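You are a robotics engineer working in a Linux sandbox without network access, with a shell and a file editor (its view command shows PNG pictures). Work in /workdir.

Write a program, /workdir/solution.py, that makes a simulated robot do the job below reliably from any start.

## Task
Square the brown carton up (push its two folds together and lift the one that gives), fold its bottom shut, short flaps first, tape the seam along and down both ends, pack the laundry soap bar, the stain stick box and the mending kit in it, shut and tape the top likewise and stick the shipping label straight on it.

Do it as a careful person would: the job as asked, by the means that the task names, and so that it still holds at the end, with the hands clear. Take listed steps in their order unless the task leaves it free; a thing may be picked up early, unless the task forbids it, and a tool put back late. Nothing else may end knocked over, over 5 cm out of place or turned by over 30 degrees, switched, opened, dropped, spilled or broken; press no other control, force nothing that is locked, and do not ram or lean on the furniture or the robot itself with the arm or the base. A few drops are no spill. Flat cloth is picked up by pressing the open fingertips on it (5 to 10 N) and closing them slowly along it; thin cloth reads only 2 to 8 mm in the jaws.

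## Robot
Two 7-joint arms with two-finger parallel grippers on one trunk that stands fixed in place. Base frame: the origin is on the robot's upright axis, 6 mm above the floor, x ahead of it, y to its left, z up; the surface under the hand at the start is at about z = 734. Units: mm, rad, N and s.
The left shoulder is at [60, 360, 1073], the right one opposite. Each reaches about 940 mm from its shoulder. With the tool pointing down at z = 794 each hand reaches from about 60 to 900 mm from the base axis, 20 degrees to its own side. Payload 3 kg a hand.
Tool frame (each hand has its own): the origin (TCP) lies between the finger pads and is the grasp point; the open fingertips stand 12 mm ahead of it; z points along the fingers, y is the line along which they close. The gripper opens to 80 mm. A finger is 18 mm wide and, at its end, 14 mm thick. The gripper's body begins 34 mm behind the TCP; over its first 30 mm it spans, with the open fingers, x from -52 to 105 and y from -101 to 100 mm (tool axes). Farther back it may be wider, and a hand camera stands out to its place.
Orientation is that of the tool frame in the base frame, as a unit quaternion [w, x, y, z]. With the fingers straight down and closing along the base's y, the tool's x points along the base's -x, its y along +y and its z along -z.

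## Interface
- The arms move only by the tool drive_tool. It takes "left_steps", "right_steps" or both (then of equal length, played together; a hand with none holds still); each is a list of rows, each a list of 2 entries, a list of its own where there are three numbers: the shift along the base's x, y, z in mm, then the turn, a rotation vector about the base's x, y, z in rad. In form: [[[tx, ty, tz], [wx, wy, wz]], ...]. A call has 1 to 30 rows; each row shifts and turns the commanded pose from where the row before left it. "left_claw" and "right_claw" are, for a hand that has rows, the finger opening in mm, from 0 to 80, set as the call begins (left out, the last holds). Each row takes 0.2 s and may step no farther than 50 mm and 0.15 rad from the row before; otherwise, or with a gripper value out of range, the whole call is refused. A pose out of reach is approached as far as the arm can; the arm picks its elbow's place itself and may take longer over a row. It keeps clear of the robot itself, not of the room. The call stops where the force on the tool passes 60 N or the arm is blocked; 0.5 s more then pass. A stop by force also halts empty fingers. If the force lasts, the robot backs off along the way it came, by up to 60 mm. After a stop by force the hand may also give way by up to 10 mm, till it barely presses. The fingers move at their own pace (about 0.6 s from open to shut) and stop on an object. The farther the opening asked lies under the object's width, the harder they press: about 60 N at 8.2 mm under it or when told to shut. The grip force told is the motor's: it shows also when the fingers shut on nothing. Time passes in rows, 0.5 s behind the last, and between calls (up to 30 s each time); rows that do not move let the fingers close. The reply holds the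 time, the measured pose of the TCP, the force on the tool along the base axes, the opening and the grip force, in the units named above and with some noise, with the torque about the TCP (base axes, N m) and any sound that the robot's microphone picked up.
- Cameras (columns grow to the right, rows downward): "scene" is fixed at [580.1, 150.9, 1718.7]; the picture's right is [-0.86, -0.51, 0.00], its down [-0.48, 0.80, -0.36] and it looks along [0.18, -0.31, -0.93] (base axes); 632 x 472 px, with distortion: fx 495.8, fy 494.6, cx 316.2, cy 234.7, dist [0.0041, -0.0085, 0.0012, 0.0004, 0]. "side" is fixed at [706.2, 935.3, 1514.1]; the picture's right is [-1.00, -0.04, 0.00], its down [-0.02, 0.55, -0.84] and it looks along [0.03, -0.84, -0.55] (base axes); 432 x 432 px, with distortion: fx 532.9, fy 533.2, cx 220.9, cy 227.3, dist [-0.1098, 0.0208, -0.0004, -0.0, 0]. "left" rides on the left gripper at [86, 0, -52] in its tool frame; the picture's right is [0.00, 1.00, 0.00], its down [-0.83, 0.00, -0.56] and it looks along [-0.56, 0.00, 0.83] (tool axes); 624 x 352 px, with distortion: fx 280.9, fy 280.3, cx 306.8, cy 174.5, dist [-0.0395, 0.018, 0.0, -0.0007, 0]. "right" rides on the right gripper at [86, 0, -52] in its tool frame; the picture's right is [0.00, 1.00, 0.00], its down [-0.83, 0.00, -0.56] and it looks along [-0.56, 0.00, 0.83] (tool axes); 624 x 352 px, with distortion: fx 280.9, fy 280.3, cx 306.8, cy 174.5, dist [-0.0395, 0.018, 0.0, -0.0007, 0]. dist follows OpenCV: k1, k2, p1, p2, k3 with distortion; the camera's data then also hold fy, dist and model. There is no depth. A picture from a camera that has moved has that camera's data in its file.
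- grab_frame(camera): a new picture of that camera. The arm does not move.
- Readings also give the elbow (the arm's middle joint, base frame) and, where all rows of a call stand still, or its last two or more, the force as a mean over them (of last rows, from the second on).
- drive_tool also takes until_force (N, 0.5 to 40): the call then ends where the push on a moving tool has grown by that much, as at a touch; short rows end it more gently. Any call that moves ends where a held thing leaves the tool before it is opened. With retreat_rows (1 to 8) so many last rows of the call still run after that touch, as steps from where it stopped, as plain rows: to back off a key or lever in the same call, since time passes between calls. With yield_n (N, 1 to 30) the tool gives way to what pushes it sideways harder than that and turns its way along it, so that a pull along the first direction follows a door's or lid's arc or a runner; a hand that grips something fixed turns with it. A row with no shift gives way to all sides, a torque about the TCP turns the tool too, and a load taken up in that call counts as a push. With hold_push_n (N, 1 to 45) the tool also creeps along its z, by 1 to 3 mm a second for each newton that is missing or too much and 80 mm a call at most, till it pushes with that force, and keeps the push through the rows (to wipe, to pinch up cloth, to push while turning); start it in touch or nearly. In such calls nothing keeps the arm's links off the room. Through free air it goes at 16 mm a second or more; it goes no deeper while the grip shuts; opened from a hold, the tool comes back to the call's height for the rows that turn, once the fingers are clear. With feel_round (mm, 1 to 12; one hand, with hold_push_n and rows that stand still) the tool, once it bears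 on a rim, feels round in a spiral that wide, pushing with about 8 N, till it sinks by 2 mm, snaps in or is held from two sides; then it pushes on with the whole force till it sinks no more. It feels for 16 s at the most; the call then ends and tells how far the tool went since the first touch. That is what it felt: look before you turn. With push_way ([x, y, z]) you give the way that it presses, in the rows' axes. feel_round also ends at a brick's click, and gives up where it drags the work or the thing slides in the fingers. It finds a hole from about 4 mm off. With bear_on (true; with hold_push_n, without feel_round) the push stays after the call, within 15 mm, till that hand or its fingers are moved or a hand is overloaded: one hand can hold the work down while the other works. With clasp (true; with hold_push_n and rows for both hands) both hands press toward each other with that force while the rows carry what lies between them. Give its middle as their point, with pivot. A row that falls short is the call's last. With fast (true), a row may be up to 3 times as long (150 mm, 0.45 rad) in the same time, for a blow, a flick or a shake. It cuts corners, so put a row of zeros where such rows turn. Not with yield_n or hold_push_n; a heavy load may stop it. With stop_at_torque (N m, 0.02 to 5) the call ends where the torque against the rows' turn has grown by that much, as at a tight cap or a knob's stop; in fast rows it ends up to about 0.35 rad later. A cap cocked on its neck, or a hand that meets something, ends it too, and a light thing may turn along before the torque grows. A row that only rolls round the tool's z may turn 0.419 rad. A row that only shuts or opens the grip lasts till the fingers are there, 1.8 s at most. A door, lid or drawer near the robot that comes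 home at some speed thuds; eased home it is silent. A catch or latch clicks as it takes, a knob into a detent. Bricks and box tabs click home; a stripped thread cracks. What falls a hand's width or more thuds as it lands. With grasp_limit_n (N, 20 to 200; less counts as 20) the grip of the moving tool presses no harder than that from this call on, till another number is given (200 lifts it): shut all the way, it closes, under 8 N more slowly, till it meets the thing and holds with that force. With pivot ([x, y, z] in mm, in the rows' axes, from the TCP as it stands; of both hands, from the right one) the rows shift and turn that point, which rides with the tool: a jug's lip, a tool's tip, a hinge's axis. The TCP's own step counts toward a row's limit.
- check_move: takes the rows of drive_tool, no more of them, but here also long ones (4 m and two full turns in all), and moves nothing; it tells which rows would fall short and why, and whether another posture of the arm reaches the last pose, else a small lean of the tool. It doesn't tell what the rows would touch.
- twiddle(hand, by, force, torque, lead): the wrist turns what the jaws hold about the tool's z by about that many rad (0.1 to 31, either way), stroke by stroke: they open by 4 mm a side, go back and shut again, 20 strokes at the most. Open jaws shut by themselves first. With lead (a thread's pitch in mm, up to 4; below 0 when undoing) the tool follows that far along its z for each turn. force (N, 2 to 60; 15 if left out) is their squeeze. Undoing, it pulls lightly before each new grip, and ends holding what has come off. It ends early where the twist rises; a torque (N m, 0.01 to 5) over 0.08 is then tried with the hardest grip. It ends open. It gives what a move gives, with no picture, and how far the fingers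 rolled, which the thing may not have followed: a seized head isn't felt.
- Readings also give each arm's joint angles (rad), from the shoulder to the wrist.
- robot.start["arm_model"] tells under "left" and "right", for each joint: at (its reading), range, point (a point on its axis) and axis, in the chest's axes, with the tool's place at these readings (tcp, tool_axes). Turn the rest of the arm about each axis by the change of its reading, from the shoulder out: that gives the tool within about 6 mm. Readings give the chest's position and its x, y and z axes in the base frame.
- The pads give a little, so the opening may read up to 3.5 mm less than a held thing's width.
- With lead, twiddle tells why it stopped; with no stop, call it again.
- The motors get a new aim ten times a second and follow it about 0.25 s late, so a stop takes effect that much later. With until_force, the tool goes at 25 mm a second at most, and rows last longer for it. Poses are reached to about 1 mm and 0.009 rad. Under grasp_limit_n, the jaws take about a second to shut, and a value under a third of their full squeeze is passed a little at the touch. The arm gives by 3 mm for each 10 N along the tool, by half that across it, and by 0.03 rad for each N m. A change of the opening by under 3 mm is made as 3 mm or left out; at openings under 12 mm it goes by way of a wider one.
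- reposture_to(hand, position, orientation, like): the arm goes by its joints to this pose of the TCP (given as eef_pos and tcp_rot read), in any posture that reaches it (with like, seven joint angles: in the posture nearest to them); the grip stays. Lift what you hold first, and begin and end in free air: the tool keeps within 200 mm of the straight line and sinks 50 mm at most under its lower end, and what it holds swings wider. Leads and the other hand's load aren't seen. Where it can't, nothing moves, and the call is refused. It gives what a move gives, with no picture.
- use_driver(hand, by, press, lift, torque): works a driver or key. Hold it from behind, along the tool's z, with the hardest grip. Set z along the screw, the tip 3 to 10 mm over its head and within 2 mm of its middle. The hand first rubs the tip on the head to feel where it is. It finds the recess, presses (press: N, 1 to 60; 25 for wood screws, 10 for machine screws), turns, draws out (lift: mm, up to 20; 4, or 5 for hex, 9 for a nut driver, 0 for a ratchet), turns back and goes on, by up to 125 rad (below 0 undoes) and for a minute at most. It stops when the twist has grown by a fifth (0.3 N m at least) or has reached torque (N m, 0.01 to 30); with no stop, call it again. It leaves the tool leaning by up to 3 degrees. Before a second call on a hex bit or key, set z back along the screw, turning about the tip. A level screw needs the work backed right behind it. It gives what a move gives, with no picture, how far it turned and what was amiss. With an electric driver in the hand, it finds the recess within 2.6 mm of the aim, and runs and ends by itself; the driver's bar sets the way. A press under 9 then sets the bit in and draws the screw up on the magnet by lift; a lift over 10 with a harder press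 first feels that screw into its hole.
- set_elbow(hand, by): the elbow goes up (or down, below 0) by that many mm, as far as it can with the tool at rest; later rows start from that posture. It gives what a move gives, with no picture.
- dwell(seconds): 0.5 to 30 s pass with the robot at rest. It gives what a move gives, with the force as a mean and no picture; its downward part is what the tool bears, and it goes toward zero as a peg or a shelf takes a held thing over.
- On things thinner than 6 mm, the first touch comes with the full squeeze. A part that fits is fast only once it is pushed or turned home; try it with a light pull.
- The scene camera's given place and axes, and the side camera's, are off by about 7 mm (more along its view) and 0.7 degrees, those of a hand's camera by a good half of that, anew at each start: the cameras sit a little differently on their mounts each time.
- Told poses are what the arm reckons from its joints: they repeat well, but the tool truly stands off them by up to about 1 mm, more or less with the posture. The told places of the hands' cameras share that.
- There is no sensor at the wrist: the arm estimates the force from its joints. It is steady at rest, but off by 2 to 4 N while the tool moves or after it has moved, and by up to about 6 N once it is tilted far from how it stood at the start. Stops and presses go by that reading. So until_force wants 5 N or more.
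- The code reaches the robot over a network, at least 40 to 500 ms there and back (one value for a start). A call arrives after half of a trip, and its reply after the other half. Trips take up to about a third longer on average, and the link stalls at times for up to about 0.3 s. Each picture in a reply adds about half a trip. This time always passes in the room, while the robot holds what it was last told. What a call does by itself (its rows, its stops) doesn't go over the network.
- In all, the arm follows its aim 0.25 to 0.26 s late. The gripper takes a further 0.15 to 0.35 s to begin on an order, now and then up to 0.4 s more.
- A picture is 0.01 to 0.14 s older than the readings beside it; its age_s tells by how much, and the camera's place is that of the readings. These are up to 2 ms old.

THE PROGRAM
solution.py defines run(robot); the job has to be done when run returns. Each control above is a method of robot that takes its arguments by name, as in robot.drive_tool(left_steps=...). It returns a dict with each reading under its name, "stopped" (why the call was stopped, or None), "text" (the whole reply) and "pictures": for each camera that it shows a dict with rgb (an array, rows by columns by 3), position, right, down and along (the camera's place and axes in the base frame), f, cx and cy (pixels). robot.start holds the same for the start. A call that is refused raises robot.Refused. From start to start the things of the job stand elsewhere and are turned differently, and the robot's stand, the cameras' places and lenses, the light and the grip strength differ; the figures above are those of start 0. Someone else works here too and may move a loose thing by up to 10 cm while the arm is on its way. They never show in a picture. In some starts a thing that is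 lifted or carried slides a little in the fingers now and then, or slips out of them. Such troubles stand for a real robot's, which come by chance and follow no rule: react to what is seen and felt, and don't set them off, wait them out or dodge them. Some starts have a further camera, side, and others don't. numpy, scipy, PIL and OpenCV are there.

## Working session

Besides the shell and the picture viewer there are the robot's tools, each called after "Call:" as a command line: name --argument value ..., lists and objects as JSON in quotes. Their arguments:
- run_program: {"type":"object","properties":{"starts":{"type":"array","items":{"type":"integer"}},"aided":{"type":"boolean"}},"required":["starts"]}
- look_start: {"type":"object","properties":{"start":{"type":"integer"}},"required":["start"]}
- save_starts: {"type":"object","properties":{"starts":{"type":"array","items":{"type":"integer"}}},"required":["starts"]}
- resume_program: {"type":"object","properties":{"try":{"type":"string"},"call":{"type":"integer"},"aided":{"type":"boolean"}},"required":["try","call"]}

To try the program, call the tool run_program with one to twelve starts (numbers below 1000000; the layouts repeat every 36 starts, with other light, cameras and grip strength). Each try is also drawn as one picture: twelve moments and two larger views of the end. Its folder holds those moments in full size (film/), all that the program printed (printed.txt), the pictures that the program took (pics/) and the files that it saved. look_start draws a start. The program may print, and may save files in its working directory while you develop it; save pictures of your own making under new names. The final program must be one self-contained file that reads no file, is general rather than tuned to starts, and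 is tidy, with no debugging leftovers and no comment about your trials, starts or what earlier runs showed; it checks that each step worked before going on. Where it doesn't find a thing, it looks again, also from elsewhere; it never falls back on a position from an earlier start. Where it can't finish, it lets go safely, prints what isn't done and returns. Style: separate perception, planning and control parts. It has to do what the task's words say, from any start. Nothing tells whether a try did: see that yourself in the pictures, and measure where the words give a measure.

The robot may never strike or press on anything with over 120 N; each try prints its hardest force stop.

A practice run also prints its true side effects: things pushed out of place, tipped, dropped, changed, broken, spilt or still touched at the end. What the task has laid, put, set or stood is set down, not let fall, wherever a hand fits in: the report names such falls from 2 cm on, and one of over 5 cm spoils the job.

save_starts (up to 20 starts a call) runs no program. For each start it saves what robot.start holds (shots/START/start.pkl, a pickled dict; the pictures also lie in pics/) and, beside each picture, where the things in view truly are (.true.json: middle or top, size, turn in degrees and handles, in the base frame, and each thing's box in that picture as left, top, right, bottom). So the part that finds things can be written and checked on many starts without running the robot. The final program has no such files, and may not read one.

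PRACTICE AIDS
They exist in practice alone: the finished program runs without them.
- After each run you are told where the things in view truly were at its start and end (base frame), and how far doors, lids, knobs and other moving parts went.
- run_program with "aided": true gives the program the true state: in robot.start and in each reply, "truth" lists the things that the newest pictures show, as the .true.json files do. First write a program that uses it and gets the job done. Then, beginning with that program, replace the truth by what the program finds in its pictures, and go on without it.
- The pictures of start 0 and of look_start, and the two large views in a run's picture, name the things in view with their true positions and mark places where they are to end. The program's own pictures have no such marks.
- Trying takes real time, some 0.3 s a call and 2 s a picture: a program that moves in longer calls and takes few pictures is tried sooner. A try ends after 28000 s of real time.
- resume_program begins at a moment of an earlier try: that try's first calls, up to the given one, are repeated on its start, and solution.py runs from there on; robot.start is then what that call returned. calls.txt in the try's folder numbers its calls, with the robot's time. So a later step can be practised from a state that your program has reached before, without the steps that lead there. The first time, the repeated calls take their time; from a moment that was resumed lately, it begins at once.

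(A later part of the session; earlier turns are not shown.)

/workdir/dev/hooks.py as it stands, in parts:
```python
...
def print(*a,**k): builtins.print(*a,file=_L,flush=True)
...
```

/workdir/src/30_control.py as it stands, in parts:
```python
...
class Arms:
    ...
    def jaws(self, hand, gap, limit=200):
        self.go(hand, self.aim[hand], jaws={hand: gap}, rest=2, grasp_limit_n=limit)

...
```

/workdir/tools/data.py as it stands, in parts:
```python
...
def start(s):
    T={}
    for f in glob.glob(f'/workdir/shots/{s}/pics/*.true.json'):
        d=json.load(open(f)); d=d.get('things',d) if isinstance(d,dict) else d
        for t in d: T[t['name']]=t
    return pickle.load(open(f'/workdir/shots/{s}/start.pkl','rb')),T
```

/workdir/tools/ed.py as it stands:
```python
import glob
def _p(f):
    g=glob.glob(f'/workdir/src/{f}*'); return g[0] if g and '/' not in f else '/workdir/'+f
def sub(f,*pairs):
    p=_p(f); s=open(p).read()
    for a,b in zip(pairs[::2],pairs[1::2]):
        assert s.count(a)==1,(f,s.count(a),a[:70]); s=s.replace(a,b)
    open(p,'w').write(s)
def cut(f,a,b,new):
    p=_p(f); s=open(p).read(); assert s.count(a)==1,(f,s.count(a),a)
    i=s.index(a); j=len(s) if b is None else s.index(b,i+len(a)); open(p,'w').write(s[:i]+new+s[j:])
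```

```bash
cd /workdir && sed -n 1,330p src/30_control.py
```

```text
# ----------------------------------------------------------------------------
# Control: moving the arms, and pointing their cameras
# ----------------------------------------------------------------------------

class Stopped(Failure):
    """A move was stopped by force."""


class FellShort(Failure):
    """A hand did not get to its goal."""


class Missing(Failure):
    """A thing was not found on the table."""


class Slipped(Failure):
    """A held thing left the fingers."""


def along(way, part):
    place = part * (len(way) - 1)
    k = min(int(place), len(way) - 2)
    return way[k].toward(way[k + 1], place - k)


def rows_between(start, goal, step, twist):
    return max(np.linalg.norm(goal.p - start.p) / step, np.linalg.norm(rotvec(goal.R @ start.R.T)) / twist)


class Arms:
    """Drives the hands through poses and keeps the latest readings."""

    STIFFNESS = 3.

    def __init__(self, robot, planner):
        self.robot, self.planner, self.scene = robot, planner, planner.scene
        self.reading = robot.start
        self.aim = {hand: self.pose(hand) for hand in HANDS}
        self.heard = ""
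        self.laden = False

    def pose(self, hand):
        w, x, y, z = self.reading[hand + "_tcp_rot"]
        return Pose(self.reading[hand + "_eef_pos"], Rotation.from_quat((x, y, z, w)).as_matrix())

    def force(self, hand):
        return vec(*self.reading[hand + "_force"])

    def joints(self, hand):
        return vec(*self.reading[hand + "_joint angles"])

    def gap(self, hand):
        return self.reading[hand + "_finger_gap"]

    def squeeze(self, hand):
        """The grip's force; a small one is read several times, as it is hardly above the noise."""
        forces = [self.reading[hand + "_grasp_force"]]
        while np.mean(forces) < 3 and len(forces) < 7:
            self.wait(.5)
            forces.append(self.reading[hand + "_grasp_force"])
        return np.mean(forces)

    def holds(self, hand):
        return 10 < self.gap(hand) < 70 and self.squeeze(hand) > .45

    def idle(self):
        """The hands that neither hold nor press anything."""
        return [hand for hand in HANDS if self.gap(hand) > 3
                and self.reading[hand + "_grasp_force"] < 3 and np.linalg.norm(self.force(hand)) < 9]

    def sounds(self):
        """What was heard since this was last asked."""
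        heard, self.heard = self.heard, ""
        return heard

    @contextlib.contextmanager
    def carrying(self):
        """What is done in here ends where the held thing leaves the fingers; other moves go on regardless."""
        before, self.laden = self.laden, True
        try:
            with contextlib.suppress(Slipped):
                yield
        finally:
            self.laden = before

    def _note(self, reading):
        self.reading = reading
        self.heard += " ".join(line for line in reading["text"].splitlines() if line.startswith("heard"))

    def _on_aim(self, hand):
        return rows_between(self.pose(hand), self.aim[hand], 7 + .7 * np.linalg.norm(self.force(hand)), .12) < 1

    def move(self, ways, step=45., twist=.14, rest=0, jaws=None, tries=15, bearing=False, **options):
        """Takes the hands together through their poses; tells whether until_force ended the move.

        A move that feels for a touch is reckoned from the measured pose, unless the hand already bears on something.
        """
        feeling = "until_force" in options and not bearing
        passed = {hand: [self.pose(hand) if feeling else self.aim[hand]] for hand in ways}
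        for goals in zip(*ways.values()):
            count = max(rows_between(passed[hand][-1], goal, step, twist) for hand, goal in zip(ways, goals))
            parts = np.linspace(0, 1, max(int(np.ceil(count - 1e-3)), 1) + 1)[1:]
            for hand, goal in zip(ways, goals):
                passed[hand] += [passed[hand][-1].toward(goal, part) for part in parts]
        rows = {hand: [[(b.p - a.p).tolist(), rotvec(b.R @ a.R.T).tolist()] for a, b in zip(poses, poses[1:])]
                + [[[0, 0, 0], [0, 0, 0]]] * rest for hand, poses in passed.items()}
        options.update({hand + "_claw": float(gap) for hand, gap in (jaws or {}).items()})
        for first in range(0, max(map(len, rows.values())), 30):
            steps = {hand + "_steps": rows[hand][first:first + 30] for hand in ways}
            self._note(self.robot.drive_tool(**steps, **options))
            self.aim.update({hand: poses[:first + 31][-1] for hand, poses in passed.items()})
            reason = self.reading["stopped"]
            halts = dict(re.findall(r"(left|right) hand out of reach.*?row (\d+)", self.reading["text"]))
            if reason:
                self.aim.update({hand: self.pose(hand) for hand in HANDS})
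                if "left the tool" not in reason:
                    if "until_force" in options:
                        return True
                    raise Stopped(reason)
                halts = {hand: row for row in re.findall(r"in row (\d+)", reason) for hand in ways}
                if not halts or (self.laden and not any(map(self.holds, ways))):
                    raise Slipped(reason)
            if halts:
                row = first + min(map(int, halts.values()))
                goals = {hand: poses[:row + 1][-1] for hand, poses in passed.items()}
                self.aim.update(goals, **{hand: self.pose(hand) for hand in halts})
                near = all(rows_between(self.aim[hand], goals[hand], 20, .15) < 1 for hand in ways)
                if not tries or not (reason or near):
                    raise FellShort("a hand fell short of its goal")
                left = {hand: [goals[hand]] * bool(reason) + poses[row + 1:] for hand, poses in passed.items()}
                return all(left.values()) and self.move(left, step, twist, rest, tries=tries - 1, **options)
            self.aim.update({hand: self.pose(hand) for hand in ways if not self._on_aim(hand)})
        return False

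    def go(self, hand, *poses, **options):
        return self.move({hand: poses}, **options)

    def shift(self, hands, by, **options):
        return self.move({hand: [self.aim[hand] + by] for hand in hands}, **options)

    def jaws(self, hand, gap, limit=200):
        self.go(hand, self.aim[hand], jaws={hand: gap}, rest=2, grasp_limit_n=limit)

    def _exact_gap(self, hand):
        """Short moves of the jaws are whole millimetres, so how they are rounded tells the gap finely."""
        gap = self.gap(hand)
        for move, doubt in ((5, .18), (-5, .09), (5, .045), (-5, .02)):
            self.jaws(hand, gap + move - .5)
            moved = round(self.gap(hand) - gap)
            gap += moved + (-doubt if moved == move else doubt)
        return gap

    def open_in_step(self, hand, wide):
        """Long moves of the jaws end anywhere: repeats them till the gap lies just over a whole millimetre."""
        for _ in range(40):
            if abs(wrap(self.gap(hand) - .22, 1)) < .28 and abs(wrap(self._exact_gap(hand) - .22, 1)) < .095:
                return
            for opening in (76, 14, wide):
                self.jaws(hand, opening)

    def grip_lightly(self, hand, width):
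        """Centres a box between the jaws and closes them by less than the millimetre that brings the full squeeze."""
        for play in (2.6, 1.6, .6, .6):
            self.jaws(hand, width + play)
            askew = play == 1.6 and self.squeeze(hand) > 1
            self.jaws(hand, width + 7)
            if askew:
                return
        self.jaws(hand, width + wrap(self._exact_gap(hand) - .56, 1))

    def grip_firmly(self, hand, width):
        self.jaws(hand, width - 2.5)
        if self.squeeze(hand) < 10:
            self.jaws(hand, width - 7)

    def wait(self, seconds):
        for _ in range(int(np.ceil(seconds / 30))):
            self._note(self.robot.dwell(seconds=max(seconds / np.ceil(seconds / 30), .5)))

    def press(self, hand, force, reach):
        """Goes down in small steps, from just above a thing, until it bears that force."""
        free, start = self.force(hand)[2], self.aim[hand].p[2]
        while self.force(hand)[2] - free < force:
            if start - self.aim[hand].p[2] >= reach:
                return False
            self.shift([hand], -Z * max((force + free - self.force(hand)[2]) / self.STIFFNESS, .7), rest=2)
        return True

    def _reposture(self, hand, pose, joints):
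        x, y, z, w = Rotation.from_matrix(pose.R).as_quat()
        with contextlib.suppress(self.robot.Refused):
            self._note(self.robot.reposture_to(hand=hand, position=pose.p.tolist(), orientation=[w, x, y, z],
                                               like=joints.tolist()))
            self.aim[hand] = self.pose(hand)

    def swing_elbow(self, hand):
        """Swings the elbow to its place for taping, in steps so small that the hand stays where it is."""
        pose, angles = self.aim[hand], (self.joints(hand)[2], self.planner.ELBOWS[hand])
        for angle in np.linspace(*angles, int(np.ptp(angles) / .35 + 1.7))[1:]:
            joints, slack = self.planner.arms[hand].swung(self.joints(hand)[None], angle)
            if slack[0] > .15:
                self._reposture(hand, pose, joints[0])

    def obstacles(self, moving, without=()):
        """The things on the table and the hands that stand still."""
        shapes = (((-55, -101, -260), (60, 101, -37)), ((0, -20, -90), (114, 20, -50)), ((-9, -55, -40), (9, 55, 12)))
        hands = [Box(self.aim[hand], *shape) for hand in HANDS if hand not in moving for shape in shapes]
        return self.scene.obstacles(*without) + hands

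    def _cross(self, strokes, without, twist, jaws):
        """Follows the planned routes, and then takes the planned postures where there is room to."""
        obstacles = self.obstacles(strokes, without)
        routes = {hand: self.planner.route(stroke, self.aim[hand], self.joints(hand), obstacles)
                  for hand, stroke in strokes.items()}
        count = max(sum(rows_between(a, b, 42, .93 * twist) for a, b in zip(way, way[1:]))
                    for way, _ in routes.values())
        parts = np.linspace(0, 1, int(count) + 2)
        ways = {hand: [along(way, part) for part in parts] for hand, (way, _) in routes.items()}
        self.move(ways, 49, 1.06 * twist, jaws=jaws)
        for hand, (way, wanted) in routes.items():
            joints, others = self.joints(hand), self.obstacles([hand], without)
            if np.abs(joints - wanted).max() > .5 and self.planner.can_swing(strokes[hand], joints, wanted, others):
                self._reposture(hand, way[-1], wanted)

    def travel(self, *strokes, above=0., without=(), twist=.14, open_jaws=True):
        """Takes hands through free air to the start of their strokes, or that far above it; an idle hand makes way."""
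        strokes = {stroke.hand: stroke._replace(poses=[stroke.poses[0] + Z * above, *stroke.poses])
                   for stroke in strokes}
        for hand in self.idle():
            if np.linalg.norm(self.aim[hand].p - self.parking(hand).poses[0].p) > 30:
                strokes.setdefault(hand, self.parking(hand))
        goals = {hand: stroke.poses[:1] for hand, stroke in strokes.items()}
        try:
            self._cross(strokes, without, twist, {hand: stroke.gap for hand, stroke in strokes.items() if open_jaws})
            self.move(goals, 30, rest=2)
        except FellShort:
            for hand, stroke in strokes.items():
                self._cross({hand: stroke._replace(poses=self.parking(hand).poses)}, without, twist, {})
            for hand, stroke in strokes.items():
                self._cross({hand: stroke}, without, twist, {})
            self.move(goals, 30, rest=2)
        astray = {hand: self.pose(hand) for hand in goals if rows_between(self.pose(hand), self.aim[hand], 2, .02) > 1}
        if astray:
            self.aim.update(astray)
            self.move(goals, rest=1)

    def set_down(self, stroke, name):
        """Puts the held thing down at the stroke's pose and opens the jaws to the stroke's gap."""
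        self.travel(stroke, above=50, without=[name], twist=.11, open_jaws=False)
        self.go(stroke.hand, stroke.poses[0] + 14 * Z, step=12, rest=1)
        self.go(stroke.hand, stroke.poses[0] + -1 * Z, step=3, until_force=14)
        self.jaws(stroke.hand, stroke.gap)
        self.shift([stroke.hand], 90 * Z, step=25)

    def parking(self, hand):
        return Stroke(hand, [Pose((380, {"left": 460, "right": -600}[hand], self.scene.table + 330), DOWN)])

    def park(self):
        self.travel(*map(self.parking, HANDS))


class Eyes:
    """Keeps the scene up to date from the hands' cameras."""

    def __init__(self, robot, arms):
        self.robot, self.arms, self.planner, self.scene = robot, arms, arms.planner, arms.scene
        self.mounts = {hand: np.zeros(6) for hand in HANDS}
        self.chromas = {hand: [] for hand in HANDS}
        self.doubts = []

    def snap(self, hand):
        picture = self.robot.grab_frame(camera=hand)["pictures"][hand]
        chroma, chromas = table_chroma(picture["rgb"]), self.chromas[hand]
        if chroma is not None and len(chromas) < len(SURVEY):
            chromas.append(chroma)
        return View(picture, self.mounts[hand], self.arms.gap(hand), np.mean(chromas or [TABLE_CHROMA], 0))

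    def look(self, target, azimuths, pitch, distance):
        """Views of the target; azimuths gives each looking hand's ways of looking, best first. Shut jaws stay shut."""
        obstacles = self.arms.obstacles([*azimuths, *self.arms.idle()])
        strokes = [self.planner.viewpoint(hand, target, ways, pitch, distance, obstacles)
                   for hand, ways in azimuths.items()]
        strokes = [stroke if self.arms.gap(stroke.hand) > 3 else stroke._replace(gap=0) for stroke in strokes if stroke]
        if strokes:
            self.arms.travel(*strokes)
        return [self.snap(stroke.hand) for stroke in strokes]

    def survey(self):
        """Finds the table and the things on it, and learns how the cameras sit on their mounts."""
        scene, views = self.scene, []
        for x, spread, yaw, tilt in SURVEY:
            rotations = {hand: turn(-Z * SIDE[hand] * rad(yaw)) @ turn(Y * rad(tilt)) @ DOWN for hand in HANDS}
            middle = scene.poses[CARTON].p[1] - 70 if CARTON in scene.poses else -150
            places = {hand: (x, middle + SIDE[hand] * spread, scene.table + 300) for hand in HANDS}
            self.arms.travel(*[Stroke(hand, [Pose(places[hand], rotations[hand])]) for hand in HANDS])
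            views += map(self.snap, HANDS)
            if CARTON not in scene.poses:
                found = [find_flat_carton([view], scene.table) for view in views[-2:]]
                scene.poses.update((CARTON, pose) for pose in found if pose)
        if CARTON not in scene.poses:
            raise Failure("the carton was not found")
        self._take_stock(views, 12)
        scene.table = self._touch_table(views)
        self._take_stock(views, .3)
        for name in (GUN, LABEL, *GOODS):
            if name not in scene.poses:
                self.seek(name)

    def _take_stock(self, views, height_doubt):
        scene, mounts = self.scene, list(self.mounts.values())
        scene.poses[CARTON] = calibrate(views, mounts, scene.poses[CARTON], scene.table, height_doubt)
        scene.table = scene.poses[CARTON].p[2]
        scene.top = find_table_top(views, scene.table)
        if scene.top is None:
            raise Failure("the table was not found")
        for name in (BOARD, GUN, LABEL, *GOODS):
            found = (find_board(views, scene.table) if name == BOARD
                     else find(name, views, scene.table, scene.in_the_open))
            if found:
                scene.poses[name] = found

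    def _touch_table(self, views):
        plan = self.planner.table_touch(lambda points: ground_map(views, "table", points).min() > .6)
        if plan is None:
            raise Failure("no bare spot of the table is in reach")
        hand = plan.strokes[0].hand
        self.arms.travel(plan.strokes[0], above=35)
```

```bash
cd /workdir && ls runs | tail -25; cat solution.py | head -30; ls runs/*2100*/ | head; sed -n 615,630p runs/*_start2100/calls.txt | cut -c1-250 | head -30
```

```text
128_start2094
128_start2095
128_start2096
128_start2097
128_start2098
129_start2088
130_start2088
131_start2088
132_start2094
133_start2088
134_start2088
135_start2094
136_start2099
136_start2100
136_start2101
136_start2102
136_start2103
136_start2104
136_start2105
136_start2106
136_start2107
136_start2108
136_start2109
136_start2110
137_start2100
import cv2
def run(robot):
    print(' | '.join(l for l in robot.start['text'].split('\n') if l.startswith(('left_','stop','heard')))[:600])
    for c in ('scene','left'):
        r=robot.grab_frame(camera=c)
        cv2.imwrite(c+'_x.png',r['pictures'][c]['rgb'][:,:,::-1])
    T=r.get('truth') or []; T=T.get('things',T) if isinstance(T,dict) else T
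    print([(t['name'],t['centre'],t['yaw'],t.get('size')) for t in T if 'label' in t['name']])
    r=robot.drive_tool(left_steps=[[[0,0,0],[0,0,0]]]*7,left_claw=0,grasp_limit_n=25)
    print(' | '.join(l for l in r['text'].split('\n') if l.startswith(('left_','stop','heard')))[:600])
runs/136_start2100/:
calls.txt
film
film.png
pics
printed.txt
solution.py

runs/137_start2100/:
calls.txt
615 1345.0 s grab_frame
616 1351.0 s drive_tool
617 1352.2 s drive_tool
618 1353.2 s drive_tool
619 1353.3 s grab_frame
620 1359.1 s drive_tool
621 1360.9 s drive_tool
622 1362.9 s drive_tool
623 1365.0 s drive_tool
624 1366.1 s drive_tool
625 1367.7 s drive_tool
626 1372.9 s drive_tool
627 1374.5 s reposture_to
628 1375.8 s drive_tool
1 1.8 s drive_tool
2 3.0 s drive_tool
```

```bash
cd /workdir && cat > solution.py <<'EOF'
import cv2
def run(robot):
    print(' | '.join(l for l in robot.start['text'].split('\n') if not l.startswith(('right_','chest')))[:900])
    print(robot.start.get('stopped'))
    for c in ('left',):
        r=robot.grab_frame(camera=c)
        cv2.imwrite(c+'_x.png',r['pictures'][c]['rgb'][:,:,::-1])
EOF
cat runs/136_start2100/printed.txt; grep -n "def peeling" -A22 src/20_poses.py
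```

```text
Stopped: stopped in row 3 (left hand): the force on the tool passed its limit at 60 N (the readings are from after the stop); the commanded pose is now the measured one. Not done: stick the label on; put the tape gun back.
158:def peeling(swing):
159-    way = [(-85, 10), (-56, 4), (-37, 8.5), (-37, 18), (-42, 48), (-57, 98)]
160-    return [pinching_label(x - 6 * abs(sin(swing)), FEEDER_HEIGHT + z, 30, swing) for x, z in way]
161-
162-
163-def label_root(swing):
164-    """Where the label's pinched end joins its body, in the tool's frame."""
165-    return pinching_label(-17, 0, 0, swing).inverse()
166-
167-
168-def laying(swing):
169-    """The label's far edge touches down first; the hand then swings about that edge."""
170-    way = [(48, 35, 25), (48, 35, -3), (35, 40, 0), (25, 47, 0), (15, 55, 0), (7, 60, 0), (1, 62, 0)]
171-    return [pinching_label(LABEL_LONG / 2 - 80 * cos(rise) - 17 * cos(slope), 80 * sin(rise) + 17 * sin(slope) + up,
172-                           slope, swing) for rise, slope, up in way]
173-
174-
175-STOW_LEAN = 8
176-
177-
178-def holding_good(name, lean):
179-    """The hand on a good that reaches out under the camera, as near its middle as the carton's wall allows."""
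180-    length, _, height = GOODS[name]
```

Call:
resume_program --try "136_start2100" --call 623

```text
start 2100: the program ran to its end; ended at 1365 s after 1 calls; force stops 1, the hardest at 60 N; side effects: pc label is still touched; picture: runs/138_start2100/film.png
truly, at the start (base frame, mm): brown carton middle [586.0, -161.0, 744.0], turned -88.0 degrees; laundry soap bar middle [570.0, 41.0, 759.0], turned 176.0 degrees; brown carton inside top [541.0, -163.0, 831.0], turned -88.0 degrees; stain stick box middle [598.0, 118.0, 760.0], turned 0.0 degrees; mending kit middle [676.0, 28.0, 756.0], turned -102.0 degrees; shipping label middle [822.0, 67.0, 817.0], turned -123.0 degrees; brown carton back bottom flap middle [499.0, -335.0, 754.0], turned to 0.0 degrees (shut 90.0, open 0.0); brown carton back wall middle [593.0, -331.0, 754.0], turned to 178.0 degrees (shut 90.0, open 0.0); brown carton front bottom flap middle [492.0, -165.0, 744.0], turned to 0.0 degrees (shut 90.0, open 0.0); brown carton left bottom flap middle [495.0, -130.0, 751.0], turned to 0.0 degrees (shut 90.0, open 0.0); brown carton back top flap middle [687.0, -327.0, 754.0], turned to 0.0 degrees (shut 90.0, open 0.0); brown carton left wall middle [585.0, -126.0, 751.0], turned to 2.0 degrees (shut 90.0, open 0.0); brown carton front top flap middle [680.0, -157.0, 744.0], turned to 0.0 degrees (shut 90.0, open 0.0); brown carton left top flap middle [674.0, -122.0, 751.0], turned to 0.0 degrees (shut 90.0, open 0.0); label feeder middle [844.0, 53.0, 780.0], turned -123.0 degrees; blue tape gun middle [740.0, -563.0, 771.0], turned -5.0 degrees
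truly, at the end (base frame, mm): brown carton middle [680.0, -190.0, 795.0], turned 171.0 degrees; shipping label middle [824.0, 66.0, 827.0], turned -122.0 degrees; label feeder middle [843.0, 53.0, 780.0], turned -123.0 degrees; brown carton back wall middle [703.0, -18.0, 795.0], turned to 91.9 degrees (shut 90.0, open 0.0); brown carton back top flap middle [696.0, -61.0, 845.0], turned to 90.3 degrees (shut 90.0, open 0.0); brown carton left top flap middle [769.0, -119.0, 840.0], turned to 91.2 degrees (shut 90.0, open 0.0); brown carton left wall middle [812.0, -124.0, 795.0], turned to 88.1 degrees (shut 90.0, open 0.0); brown carton right top flap middle [614.0, -90.0, 840.0], turned to 91.3 degrees (shut 90.0, open 0.0); brown carton front top flap middle [687.0, -148.0, 845.0], turned to 90.2 degrees (shut 90.0, open 0.0); brown carton front bottom flap middle [687.0, -148.0, 744.0], turned to 90.0 degrees (shut 90.0, open 0.0); brown carton right wall middle [571.0, -84.0, 795.0], turned to 88.1 degrees (shut 90.0, open 0.0); leaflet middle [1065.0, -204.0, 875.0], turned -96.0 degrees
truly, parts that move: brown carton back bottom flap turns from 90 (shut) to 0 (open) degrees: 0 at the start, 0 to 90 on the way, 90 at the end; brown carton back wall turns from 90 (shut) to 0 (open) degrees: 178 at the start, 91.9 to 178 on the way, 91.9 at the end; brown carton front bottom flap turns from 90 (shut) to 0 (open) degrees: 0 at the start, 0 to 90 on the way, 90 at the end; brown carton left bottom flap turns from 90 (shut) to 0 (open) degrees: 0 at the start, 0 to 0 on the way, 0 at the end; brown carton back top flap turns from 90 (shut) to 0 (open) degrees: 0 at the start, 0 to 90.3 on the way, 90.3 at the end; brown carton left wall turns from 90 (shut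) to 0 (open) degrees: 2 at the start, 2 to 88.1 on the way, 88.1 at the end; brown carton front top flap turns from 90 (shut) to 0 (open) degrees: 0 at the start, 0 to 90.2 on the way, 90.2 at the end; brown carton left top flap turns from 90 (shut) to 0 (open) degrees: 0 at the start, 0 to 91.2 on the way, 91.2 at the end
time: 1365.0 | left_eef_pos: [776.6, 88.1, 834.3] | left_tcp_rot: [0.317, 0.668, 0.518, 0.431] | left_force: [-2.2, -0.6, 1.0] | left_mean force: [-1.42, -0.79, 0.41] | left_moment: [0.01, -0.08, 0.23] | left_finger_gap: 0.5 | left_grasp_force: 56.2 | left_joint angles: [0.583, 0.859, -0.241, 1.557, -2.286, 0.421, 0.855] | left_elbow: [314.0, 216.0, 1219.1] | left joints allow a turn about the tool's z of: [5.76, -2.269] | stops so far: 1, the hardest at 60 N | stopped in row 3 (left hand): the force on the tool passed its limit at 60 N (the readings are from after the stop); the commanded pose is now the measured one
stopped in row 3 (left hand): the force on the tool passed its limit at 60 N (the readings are from after the stop); the commanded pose is now the measured one
```

```bash
cd /workdir && ./py - <<'EOF'
from ed import *
sub('30_control', '''    def jaws(self, hand, gap, limit=200):
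        self.go(hand, self.aim[hand], jaws={hand: gap}, rest=2, grasp_limit_n=limit)
''', '''    def jaws(self, hand, gap, limit=200):
        """A jolt as the jaws meet a thing can stop the call and halt them; they then get their order once more."""
        options = dict(jaws={hand: gap}, rest=2, grasp_limit_n=limit)
        try:
            self.go(hand, self.aim[hand], **options)
        except Stopped:
            self.go(hand, self.aim[hand], **options)
''')
EOF
./build && cat dev/hooks.py | head -120
```

```text
# ======== DEV ONLY ========
import re, builtins, pickle, sys, time, traceback, base64, zlib
np.set_printoptions(legacy="1.25",precision=2, suppress=True, linewidth=170)
_L=open('log.txt','w')
def print(*a,**k): builtins.print(*a,file=_L,flush=True)
def fm(v,n=0): return ','.join(f'{x:.{n}f}' for x in v)
def ps(p): return 'None' if p is None else f'{p.p[0]:.1f},{p.p[1]:.1f},{np.degrees(p.yaw):.1f}'
def _where():
    f=sys._getframe(2); names=[]
    while f and f.f_code.co_name!='run':
        if f.f_code.co_name not in ('move','go','shift','<lambda>','<listcomp>','call','wrapped'): names.append(f.f_code.co_name)
        f=f.f_back
    return '<'.join(names[:2])
def _truth(T):
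    o=[]; a={}
    for t in T:
        n=t['name']
        if 'now' in t and n.startswith('brown'): a[''.join(w[0] for w in n.split()[2:4])]=t['now']
        elif not n.startswith('brown carton '): o.append(f"{n.split()[:2][-1][:5]}:{fm(t['centre'])}/{t['yaw']:.0f}"+(f"/t{t['tilt']:.0f}" if t.get('tilt',0)>2 else ''))
    return ' '.join(o)+' '+' '.join(f'{k}={a[k]:.0f}' for k in sorted(a,key=lambda k:k[1:]+k[0]) if abs(a[k])>1.5)
class Spy:
    def __init__(s,robot,n): s.r=robot; s.n=n; s.start=robot.start; s.Refused=robot.Refused; s.job=None; s.t=0
    def __getattr__(s,name):
        def call(**k):
            w=_where()
            try: rep=getattr(s.r,name)(**k)
            except s.Refused as e: s.n+=1; print(f'[{s.n}] {w} {name} REFUSED',str(e)[:200]); raise
            s.n+=1
            if name=='grab_frame':
                p=rep['pictures'][k['camera']]; T=rep.get('truth') or []; T=T.get('things',T) if isinstance(T,dict) else T
                cv2.imwrite(f'v{s.n:03d}.png',p['rgb'][:,:,::-1]); h=k['camera']
                pickle.dump(dict({a:b for a,b in p.items() if a!='rgb'},truth=T,hand=h,where=w,gap=s.job.arms.gap(h) if h in HANDS else 0,state=_state(s.job)),open(f'v{s.n:03d}.pkl','wb'))
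                print(f'[{s.n}] {w} PIC {h}',_truth(T)); return rep
            hs=[h for h in HANDS if h+'_steps' in k or k.get('hand')==h] or HANDS; s.t=rep['time']
            extra=[l for l in rep['text'].split('\n') if l and not l.startswith(('left_','right_','time','chest','stops so','hardest')) and 'joints allow' not in l]
            print(f"[{s.n}] {rep['time']:.0f}s {w}",name[:6] if name!='drive_tool' else '',*[f"|{h[0]} {fm(rep[h+'_eef_pos'])} F{fm(rep[h+'_force'])} g{rep[h+'_finger_gap']:.1f}"+(f"/{rep[h+'_grasp_force']:.1f}" if rep[h+'_grasp_force']>.4 else '')+(' q'+fm(rep[h+'_joint angles'],1)) for h in hs],*[e[:150] for e in extra])
            if globals().get('WATCH') and re.search(WATCH,w):
                T=s.r.grab_frame(camera='scene').get('truth') or []; s.n+=1; print('      T',_truth(T.get('things',T) if isinstance(T,dict) else T))
            return rep
        return call
def _state(job):
    P=lambda p: None if p is None else (p.p.tolist(),p.R.tolist())
    sc=job.scene
    return dict(table=float(sc.table),top=None if sc.top is None else sc.top.tolist(),poses={n:P(p) for n,p in sc.poses.items()},shape=[[list(map(float,v)) for v in b] for b in sc.shapes[CARTON]],
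                mounts={h:m.tolist() for h,m in job.eyes.mounts.items()},chroma={h:np.mean(m,0).tolist() for h,m in job.eyes.chromas.items() if m},aim={h:P(p) for h,p in job.arms.aim.items()},home=P(job.gun_home),packer=job.packer)
def _restore(job,d):
    P=lambda p: None if p is None else Pose(p[0],np.array(p[1]))
    sc=job.scene; sc.table=d['table']; sc.top=np.float32(d['top']); sc.poses={n:P(p) for n,p in d['poses'].items()}; sc.shapes[CARTON]=[tuple(map(np.array,b)) for b in d['shape']]
    for h in HANDS: job.eyes.mounts[h][:]=d['mounts'][h]; job.eyes.chromas[h]=[np.array(d['chroma'][h])]*3; job.arms.aim[h]=P(d['aim'][h]) or job.arms.aim[h]
    job.gun_home=P(d['home']); job.packer=d['packer']
def _show(x):
    if isinstance(x,Pose): return ps(x)
    if isinstance(x,Plan): return _show(x.option)
    if isinstance(x,(tuple,list)): return '('+' '.join(map(_show,x[:6]))+')'
    if isinstance(x,float): return f'{x:.2f}'
    return str(x)
def _trace(owner,name):
    f=owner[name] if isinstance(owner,dict) else getattr(owner,name)
    def wrapped(*a,**k):
        t=time.process_time(); r=f(*a,**k); t=time.process_time()-t
        print('    ',name,*[x for x in a if isinstance(x,str)],'->',_show(r),f'{t:.0f}s' if t>2 else ''); return r
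    owner.__setitem__(name,wrapped) if isinstance(owner,dict) else setattr(owner,name,wrapped)
for _n in TRACE:
    if _n in globals(): _trace(globals(),_n)
    else:
        for _c in (Planner,Job,Eyes):
            if hasattr(_c,_n): _trace(_c,_n)
def run(robot):
    spy=Spy(robot,RESUME['call'] if RESUME else 0)
    if RESUME: spy.start=dict(RESUME['start'],**robot.start)
    job=spy.job=Job(spy); steps=job.steps(); first=0; t0=time.time(); msg='ALL DONE'
    if RESUME: _restore(job,RESUME); first=RESUME['step']
    try:
        for k in range(first,min(len(steps),LAST+1)+1):
            pickle.dump(dict(_state(job),call=spy.n,step=k,start={'arm_model':spy.start['arm_model']}),open(f'state{k}.pkl','wb'))
            if k>=len(steps) or k>LAST: break
            print(f'=== STEP {k} {steps[k][0]} call {spy.n} real {time.time()-t0:.0f}s cpu {time.process_time():.0f}s'); steps[k][1]()
        if LAST>=len(steps)-1: job.withdraw()
    except Exception as e:
        msg=f'FAILED step {k} call {spy.n}: {type(e).__name__} {str(e)[:150]}'; print(msg); print(''.join(traceback.format_exc().splitlines(True)[-12:]))
        print('AIM',{h:(job.arms.aim[h].p,job.arms.joints(h)) for h in HANDS})
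    builtins.print(msg,f'sim {spy.t:.0f}s real {time.time()-t0:.0f}s')
_init=Failure.__init__
def _finit(self,*a): _init(self,*a); print('  !!',type(self).__name__,str(a[0])[:90] if a else '')
Failure.__init__=_finit
_cu=close_up
def close_up(name,pose,view,lifted):
    s,f=_cu(name,pose,view,lifted); d=pose.inverse()@s; print('     close_up',name[:5],'L' if lifted else '',fm(d.p),fm(np.degrees(rotvec(d.R))),f'{f:.2f}'); return s,f
_nic=seen_in_carton
def seen_in_carton(*a):
    g=_nic(*a); print('     seen_in_carton',a[0][:5],len(g),(g[:,0].min(),g[:,0].max()) if len(g) else ''); return g
def dbg(job,cam='scene'):
    rep=job.arms.robot.grab_frame(camera=cam); T=rep.get('truth') or []; T=T.get('things',T) if isinstance(T,dict) else T
    print('      F',*[f"{h[0]} {fm(job.arms.pose(h).p-job.arms.aim[h].p,1)} F{fm(job.arms.force(h))}" for h in HANDS])
    return {t['name']:t for t in T}
```

Call:
run_program --starts '[2099,2100,2110]'

```text
start 2099: the program ran to its end; ended at 1392 s after 554 calls; force stops 0; side effects: none; picture: runs/139_start2099/film.png
truly, at the start (base frame, mm): brown carton middle [604.0, -43.0, 746.0], turned -86.0 degrees; laundry soap bar middle [576.0, 127.0, 761.0], turned -13.0 degrees; brown carton inside top [559.0, -46.0, 833.0], turned -86.0 degrees; stain stick box middle [504.0, 231.0, 762.0], turned 4.0 degrees; mending kit middle [605.0, 246.0, 758.0], turned 79.0 degrees; shipping label middle [716.0, 220.0, 819.0], turned -86.0 degrees; brown carton back wall middle [616.0, -212.0, 756.0], turned to 178.0 degrees (shut 90.0, open 0.0); brown carton back bottom flap middle [522.0, -219.0, 756.0], turned to 0.0 degrees (shut 90.0, open 0.0); brown carton back top flap middle [709.0, -206.0, 756.0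], turned to 0.0 degrees (shut 90.0, open 0.0); brown carton left wall middle [601.0, -8.0, 753.0], turned to 2.0 degrees (shut 90.0, open 0.0); brown carton front bottom flap middle [510.0, -50.0, 746.0], turned to 0.0 degrees (shut 90.0, open 0.0); brown carton front top flap middle [697.0, -36.0, 746.0], turned to 0.0 degrees (shut 90.0, open 0.0); brown carton left bottom flap middle [512.0, -14.0, 753.0], turned to 0.0 degrees (shut 90.0, open 0.0); brown carton left top flap middle [691.0, -2.0, 753.0], turned to 0.0 degrees (shut 90.0, open 0.0); label feeder middle [742.0, 222.0, 782.0], turned -86.0 degrees; blue tape gun middle [658.0, -476.0, 773.0], turned 14.0 degrees
truly, at the end (base frame, mm): brown carton middle [636.0, -53.0, 797.0], turned 180.0 degrees; laundry soap bar middle [610.0, 45.0, 767.0], turned 90.0 degrees; brown carton inside top [637.0, 34.0, 752.0], turned 180.0 degrees; stain stick box middle [660.0, 62.0, 768.0], turned 89.0 degrees; mending kit middle [627.0, 68.0, 799.0], turned -89.0 degrees; shipping label middle [631.0, 78.0, 849.0], turned -90.0 degrees; blue tape gun middle [660.0, -477.0, 773.0], turned 14.0 degrees
truly, parts that move: brown carton back wall turns from 90 (shut) to 0 (open) degrees: 178 at the start, 45 to 178 on the way, 91.5 at the end; brown carton back bottom flap turns from 90 (shut) to 0 (open) degrees: 0 at the start, 0 to 90.3 on the way, 90 at the end; brown carton back top flap turns from 90 (shut) to 0 (open) degrees: 0 at the start, -0.4 to 90.5 on the way, 90.3 at the end; brown carton left wall turns from 90 (shut) to 0 (open) degrees: 2 at the start, 2 to 135 on the way, 88.5 at the end; brown carton front bottom flap turns from 90 (shut) to 0 (open) degrees: 0 at the start, 0 to 90.3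 on the way, 90 at the end; brown carton front top flap turns from 90 (shut) to 0 (open) degrees: 0 at the start, 0 to 90.4 on the way, 90.2 at the end; brown carton left bottom flap turns from 90 (shut) to 0 (open) degrees: 0 at the start, 0 to 150.9 on the way, 89.7 at the end; brown carton left top flap turns from 90 (shut) to 0 (open) degrees: 0 at the start, 0 to 144.2 on the way, 90.3 at the end
ALL DONE sim 1392s real 1653s

start 2100: the program ran to its end; ended at 1371 s after 620 calls; force stops 0; side effects: none; picture: runs/139_start2100/film.png
truly, at the start (base frame, mm): brown carton middle [586.0, -161.0, 744.0], turned -88.0 degrees; laundry soap bar middle [570.0, 41.0, 759.0], turned 176.0 degrees; brown carton inside top [541.0, -163.0, 831.0], turned -88.0 degrees; stain stick box middle [598.0, 118.0, 760.0], turned 0.0 degrees; mending kit middle [676.0, 28.0, 756.0], turned -102.0 degrees; shipping label middle [822.0, 67.0, 817.0], turned -123.0 degrees; brown carton back bottom flap middle [499.0, -335.0, 754.0], turned to 0.0 degrees (shut 90.0, open 0.0); brown carton back wall middle [593.0, -331.0, 754.0], turned to 178.0 degrees (shut 90.0, open 0.0); brown carton front bottom flap middle [492.0, -165.0, 744.0], turned to 0.0 degrees (shut 90.0, open 0.0); brown carton left bottom flap middle [495.0, -130.0, 751.0], turned to 0.0 degrees (shut 90.0, open 0.0); brown carton back top flap middle [687.0, -327.0, 754.0], turned to 0.0 degrees (shut 90.0, open 0.0); brown carton left wall middle [585.0, -126.0, 751.0], turned to 2.0 degrees (shut 90.0, open 0.0); brown carton front top flap middle [680.0, -157.0, 744.0], turned to 0.0 degrees (shut 90.0, open 0.0); brown carton left top flap middle [674.0, -122.0, 751.0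], turned to 0.0 degrees (shut 90.0, open 0.0); label feeder middle [844.0, 53.0, 780.0], turned -123.0 degrees; blue tape gun middle [740.0, -563.0, 771.0], turned -5.0 degrees
truly, at the end (base frame, mm): brown carton middle [719.0, -28.0, 795.0], turned -16.0 degrees; laundry soap bar middle [673.0, -120.0, 765.0], turned 75.0 degrees; brown carton inside top [696.0, -112.0, 750.0], turned -16.0 degrees; stain stick box middle [718.0, -148.0, 766.0], turned 76.0 degrees; mending kit middle [683.0, -149.0, 797.0], turned 76.0 degrees; shipping label middle [707.0, -69.0, 847.0], turned -105.0 degrees
truly, parts that move: brown carton back bottom flap turns from 90 (shut) to 0 (open) degrees: 0 at the start, -0.2 to 90.3 on the way, 90 at the end; brown carton back wall turns from 90 (shut) to 0 (open) degrees: 178 at the start, 45 to 178 on the way, 92.2 at the end; brown carton front bottom flap turns from 90 (shut) to 0 (open) degrees: 0 at the start, -0.7 to 90.3 on the way, 90 at the end; brown carton left bottom flap turns from 90 (shut) to 0 (open) degrees: 0 at the start, 0 to 151.7 on the way, 89.7 at the end; brown carton back top flap turns from 90 (shut) to 0 (open) degrees: 0 at the start, -0.6 to 90.3 on the way, 90.2 at the end; brown carton left wall turns from 90 (shut) to 0 (open) degrees: 2 at the start, 2 to 135 on the way, 87.8 at the end; brown carton front top flap turns from 90 (shut) to 0 (open) degrees: 0 at the start, -0.3 to 90.3 on the way, 90.2 at the end; brown carton left top flap turns from 90 (shut) to 0 (open) degrees: 0 at the start, -0.3 to 149.8 on the way, 89.9 at the end
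ALL DONE sim 1371s real 1636s

start 2110: the program ran to its end; ended at 1477 s after 601 calls; force stops 0; side effects: none; picture: runs/139_start2110/film.png
truly, at the start (base frame, mm): brown carton middle [626.0, -76.0, 745.0], turned -76.0 degrees; laundry soap bar middle [471.0, 73.0, 760.0], turned -154.0 degrees; brown carton inside top [583.0, -87.0, 832.0], turned -76.0 degrees; stain stick box middle [473.0, 149.0, 761.0], turned 6.0 degrees; mending kit middle [603.0, 148.0, 757.0], turned -82.0 degrees; shipping label middle [714.0, 144.0, 819.0], turned -81.0 degrees; brown carton back wall middle [668.0, -241.0, 755.0], turned to 178.0 degrees (shut 90.0, open 0.0); brown carton back bottom flap middle [577.0, -264.0, 755.0], turned to 0.0 degrees (shut 90.0, open 0.0); brown carton back top flap middle [759.0, -217.0, 755.0], turned to 0.0 degrees (shut 90.0, open 0.0); brown carton front bottom flap middle [535.0, -99.0, 745.0], turned to 0.0 degrees (shut 90.0, open 0.0); brown carton left wall middle [617.0, -42.0, 752.0], turned to 2.0 degrees (shut 90.0, open 0.0); brown carton left bottom flap middle [530.0, -64.0, 752.0], turned to 0.0 degrees (shut 90.0, open 0.0); brown carton front top flap middle [717.0, -53.0, 745.0], turned to 0.0 degrees (shut 90.0, open 0.0); label feeder middle [740.0, 148.0, 781.0], turned -81.0 degrees; brown carton left top flap middle [704.0, -20.0, 752.0], turned to 0.0 degrees (shut 90.0, open 0.0); blue tape gun middle [746.0, -549.0, 772.0], turned -3.0 degrees
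truly, at the end (base frame, mm): brown carton middle [686.0, 33.0, 796.0], turned -10.0 degrees; laundry soap bar middle [692.0, -74.0, 766.0], turned -100.0 degrees; brown carton inside top [671.0, -52.0, 751.0], turned -10.0 degrees; stain stick box middle [645.0, -76.0, 767.0], turned 80.0 degrees; mending kit middle [663.0, -89.0, 799.0], turned 81.0 degrees; shipping label middle [680.0, -7.0, 848.0], turned -99.0 degrees
truly, parts that move: brown carton back wall turns from 90 (shut) to 0 (open) degrees: 178 at the start, 45 to 178 on the way, 92.1 at the end; brown carton back bottom flap turns from 90 (shut) to 0 (open) degrees: 0 at the start, 0 to 90.4 on the way, 90 at the end; brown carton back top flap turns from 90 (shut) to 0 (open) degrees: 0 at the start, -0.6 to 90.3 on the way, 90.2 at the end; brown carton front bottom flap turns from 90 (shut) to 0 (open) degrees: 0 at the start, -0.1 to 90.3 on the way, 90 at the end; brown carton left wall turns from 90 (shut) to 0 (open) degrees: 2 at the start, 2 to 135 on the way, 87.9 at the end; brown carton left bottom flap turns from 90 (shut) to 0 (open) degrees: 0 at the start, 0 to 153.4 on the way, 89.7 at the end; brown carton front top flap turns from 90 (shut) to 0 (open) degrees: 0 at the start, 0 to 90.4 on the way, 90.3 at the end; brown carton left top flap turns from 90 (shut) to 0 (open) degrees: 0 at the start, 0 to 154 on the way, 92.5 at the end
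ALL DONE sim 1476s real 1778s
```

```bash
cd /workdir && cat > tools/al.py <<'EOF'
import sys,re,difflib
def load(r):
    out=[];t0=0
    for l in open(f'runs/{r}/calls.txt'):
        p=l.split(); t=float(p[1]); out.append((p[3],t-t0)); t0=t
    return out
a,b=load(sys.argv[1]),load(sys.argv[2])
lab={}
for l in open(f'runs/{sys.argv[2]}/log.txt',errors='ignore'):
    m=re.match(r'\[(\d+)\] (?:\d+s )?(\S+)',l)
    if m: lab[int(m[1])]=m[2]
import numpy as np
n,m=len(a),len(b); D=np.zeros((n+1,m+1)); D[:,0]=np.arange(n+1); D[0]=np.arange(m+1)
c=lambda i,j: 3 if a[i][0]!=b[j][0] else min(abs(a[i][1]-b[j][1])/(.6+.15*b[j][1]),1.6)
for i in range(n):
    for j in range(m): D[i+1,j+1]=min(D[i,j]+c(i,j),D[i,j+1]+1,D[i+1,j]+1)
i,j=n,m; res=[]
while i and j:
    if abs(D[i,j]-D[i-1,j-1]-c(i-1,j-1))<1e-9: res.append((i,j,c(i-1,j-1))); i-=1; j-=1
    elif abs(D[i,j]-D[i-1,j]-1)<1e-9: res.append((i,-j,9)); i-=1
    else: res.append((-i,j,9)); j-=1
for i,j,k in res[::-1]:
    if k>=1.6: print(i if i>0 else '-', f'{a[i-1][0][:4]} {a[i-1][1]:.1f}' if i>0 else '', '|', j, lab.get(abs(j),'')[:22], f'{b[j-1][1]:.1f}' if j>0 else '', end=' ;; ')
EOF
./py tools/al.py 136_start2099 139_start2099 | cut -c1-3500; echo; echo; ./py tools/al.py 136_start2110 139_start2110 | cut -c1-3500; wc -l runs/136_start2099/calls.txt runs/136_start2110/calls.txt
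```

```text
25 driv 1.4 | -24 press<drag  ;; 43 driv 3.6 | -41 open_out<square_up  ;; 72 driv 1.3 | -69 travel<look  ;; -  | 73 travel<tumble 1.3 ;; -  | 107 travel<fold_long_flaps 1.2 ;; 116 driv 1.2 | -114 travel<look  ;; -  | 126 travel<grip_gun 1.2 ;; 195 driv 1.2 | -193 travel<look  ;; -  | 198 travel<swing_to 1.3 ;; -  | 205 travel<look 2.3 ;; 211 driv 1.3 | -210 travel<pack_good  ;; -  | 212 take_good<pack_good 1.8 ;; -  | 213 jaws<open_in_step 1.9 ;; -  | 216 jaws<open_in_step 1.7 ;; -  | 218 jaws<open_in_step 1.9 ;; -  | 219 jaws<open_in_step 1.8 ;; -  | 220 jaws<open_in_step 1.9 ;; -  | 223 jaws<open_in_step 2.2 ;; -  | 224 jaws<open_in_step 2.3 ;; -  | 228 jaws<_exact_gap 1.8 ;; -  | 231 jaws<open_in_step 1.9 ;; -  | 232 jaws<open_in_step 1.8 ;; -  | 234 jaws<open_in_step 1.8 ;; -  | 235 jaws<open_in_step 1.9 ;; -  | 236 jaws<open_in_step 2.0 ;; -  | 237 jaws<open_in_step 2.0 ;; -  | 239 jaws<open_in_step 2.3 ;; -  | 242 jaws<open_in_step 2.1 ;; -  | 244 jaws<_exact_gap 1.6 ;; -  | 245 jaws<_exact_gap 1.8 ;; -  | 247 jaws<_exact_gap 1.6 ;; -  | 248 take_good<pack_good 1.8 ;; -  | 342 jaws<open_in_step 1.9 ;; -  | 343 jaws<open_in_step 2.0 ;; -  | 344 jaws<open_in_step 2.1 ;; -  | 345 jaws<_exact_gap 1.8 ;; -  | 346 jaws<_exact_gap 1.9 ;; -  | 347 jaws<_exact_gap 1.8 ;; -  | 348 jaws<_exact_gap 1.9 ;; -  | 354 jaws<open_in_step 2.1 ;; -  | 357 jaws<_exact_gap 1.8 ;; -  | 359 take_good<pack_good 1.9 ;; -  | 394 wait<squeeze 1.4 ;; -  | 395 wait<squeeze 1.4 ;; -  | 396 wait<squeeze 1.3 ;; -  | 397 wait<squeeze 1.4 ;; -  | 398 wait<squeeze 1.4 ;; -  | 399 wait<squeeze 1.3 ;; -  | 424 travel<swing_to 1.2 ;; 411 repo 1.4 | -447 _reposture<swing_elbow  ;; -  | 478 roll<roll_on_end 1.5 ;; -  | 485 travel<set_down 1.2 ;; -  | 505 travel<look 1.2 ;; 470 driv 1.2 | -508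 travel<take_label  ;; 481 driv 1.2 | -518 travel<look  ;; 494 driv 1.2 | -530 travel<look  ;; -  | 535 travel<smooth_label 2.3 ;; 


42 driv 3.2 | -41 open_out<square_up  ;; 65 driv 1.4 | -63 _cross<travel  ;; -  | 80 travel<look 1.1 ;; 98 driv 1.2 | -96 travel<swing_to  ;; 105 driv 2.2 | -102 _cross<travel  ;; -  | 115 travel<look 1.2 ;; -  | 126 travel<grip_gun 2.1 ;; -  | 131 jaws<grip_gun 2.0 ;; -  | 134 jaws<seek 1.8 ;; -  | 135 _cross<travel 5.9 ;; 134 repo 1.4 | 136 _reposture<_cross 5.6 ;; -  | 137 travel<look 2.2 ;; -  | 138 snap<look 0.3 ;; -  | 139 _cross<travel 3.9 ;; -  | 140 travel<look 1.5 ;; -  | 141 snap<look 0.3 ;; -  | 142 _cross<travel 4.7 ;; -  | 143 travel<look 1.4 ;; -  | 144 snap<look 0.3 ;; -  | 145 _cross<travel 7.4 ;; -  | 146 travel<look 1.4 ;; -  | 147 snap<look 0.4 ;; -  | 148 snap<look 0.5 ;; -  | 149 _cross<travel 4.0 ;; -  | 150 travel<look 1.4 ;; -  | 151 snap<look 0.2 ;; -  | 153 travel<look 1.3 ;; -  | 154 snap<look 0.3 ;; -  | 155 _cross<travel 6.8 ;; -  | 156 travel<hold_flaps_shut 2.1 ;; -  | 157 _reposture<swing_elbow 1.5 ;; -  | 159 hold_flaps_shut<tape 2.6 ;; -  | 160 hold_flaps_shut<tape 2.4 ;; -  | 161 _cross<travel 3.7 ;; -  | 162 travel<grip_gun 1.4 ;; -  | 163 snap<grip_gun 0.3 ;; -  | 164 grip_gun<tape 4.3 ;; -  | 165 grip_gun<tape 1.2 ;; -  | 166 jaws<grip_gun 2.8 ;; -  | 167 run_tape<tape 2.0 ;; -  | 168 _reposture<swing_elbow 1.3 ;; -  | 169 _cross<travel 6.5 ;; -  | 199 _cross<travel 7.0 ;; -  | 200 _reposture<_cross 6.5 ;; -  | 202 snap<look 0.2 ;; -  | 203 _cross<travel 4.0 ;; -  | 205 snap<look 0.3 ;; -  | 207 travel<look 1.4 ;; -  | 208 snap<look 0.3 ;; -  | 209 _cross<travel 7.7 ;; 169 repo 3.0 | -209 _cross<travel  ;; 178 driv 1.2 | -217 travel<look  ;; -  | 231 tumble<turn_over 1.4 ;; 197 driv 1.3 | -236 travel<look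  ;; -  | 261 _reposture<_cross 1.9 ;; 241 driv 1.9 | -280 snap<pack_good  ;; 243 driv 2.2 | -281 take_good<pack_good  ;; 245 driv 1.7 | -282 jaws<open_in_step  ;; 247 driv 1.6 | -283 jaws<open_in_step  ;; 248 driv 1.5 | -283 jaws<open_in_step  ;; 249 driv 1.7 | -283 jaws<open_in_step  ;; 250 driv 2.0 | -283 jaws<open_in_step  ;; 251 driv 1.7 | -283 jaws<open_in_step  ;; 253 driv 1.6 | -284 jaws<open_in_step  ;; 255 driv 1.8 | -285 jaws<_exact_gap  ;; 256 driv 1.8 | -285 jaws<_exact_gap  ;; 257 driv 2.0 | -285 jaws<_exact_gap  ;; 258 driv 1.8 | -285 jaws<_exact_gap  ;; 259 driv 1.8 | -285 jaws<_exact_gap  ;; 260 driv 2.2 | -285 jaws<_exact_gap  ;; 261 driv 1.8 | -285 jaws<_exact_gap  ;; 264 driv 1.6 | -287 jaws<_exact_gap  ;; 270 driv 1.8 | -292 jaws<grip_lightly  ;; 271 driv 1.8 | -292 jaws<grip_lightly  ;; 272 dwel 1.3 | -292 jaws<grip_lightly  ;; 273 dwel 1.3 | -292 jaws<grip_lightly  ;; 274 dwel 1.3 | -292 jaws<grip_lightly  ;; 275 dwel 1.3 | -292 jaws<grip_lightly  ;; 276 dwel 1.2 | -292 jaws<grip_lightly  ;; 277 dwel 1.4 | -292 jaws<grip_lightly  ;; 278 driv 1.8 | -292 jaws<grip_lightly  ;; 279 driv 1.8 | -292 jaws<grip_lightly  ;; 280 driv 1.8 | -292 jaws<grip_lightly  ;; 281 driv 1.8 | -292 jaws<grip_lightly  ;; 282 driv 1.6 | -292 jaws<grip_lightly  ;; 283 driv 1.8 | -292 jaws<grip_lightly  ;; 285 driv 1.8 | -293 jaws<grip_lightly  ;; 286 driv 1.8 | -293 jaws<grip_lightly  ;; 287 driv 1.8 | -293 jaws<grip_lightly  ;; 288 dwel 1.2 | -293 jaws<grip_lightly  ;; 289 dwel 1.3 | -293 jaws<grip_lightly  ;; 290 dwel 1.3 | -293 jaws<grip_lightly  ;; 291 dwel 1.3 | -293 jaws<grip_lightly  ;; 292 dwel 1.3 | -293 jaws<grip_lightly  ;; 293 dwel 1.2 | -293 jaws<grip_lightly  ;; 294 driv 2.6 | -293 jaws<grip_lightly  ;; 295 dwel 1.3 | -293 jaws<grip_lightly  ;; 296 dwel 1.2 |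 -293 jaws<grip_lightly  ;; 2
  517 runs/136_start2099/calls.txt
  727 runs/136_start2110/calls.txt
 1244 total
```

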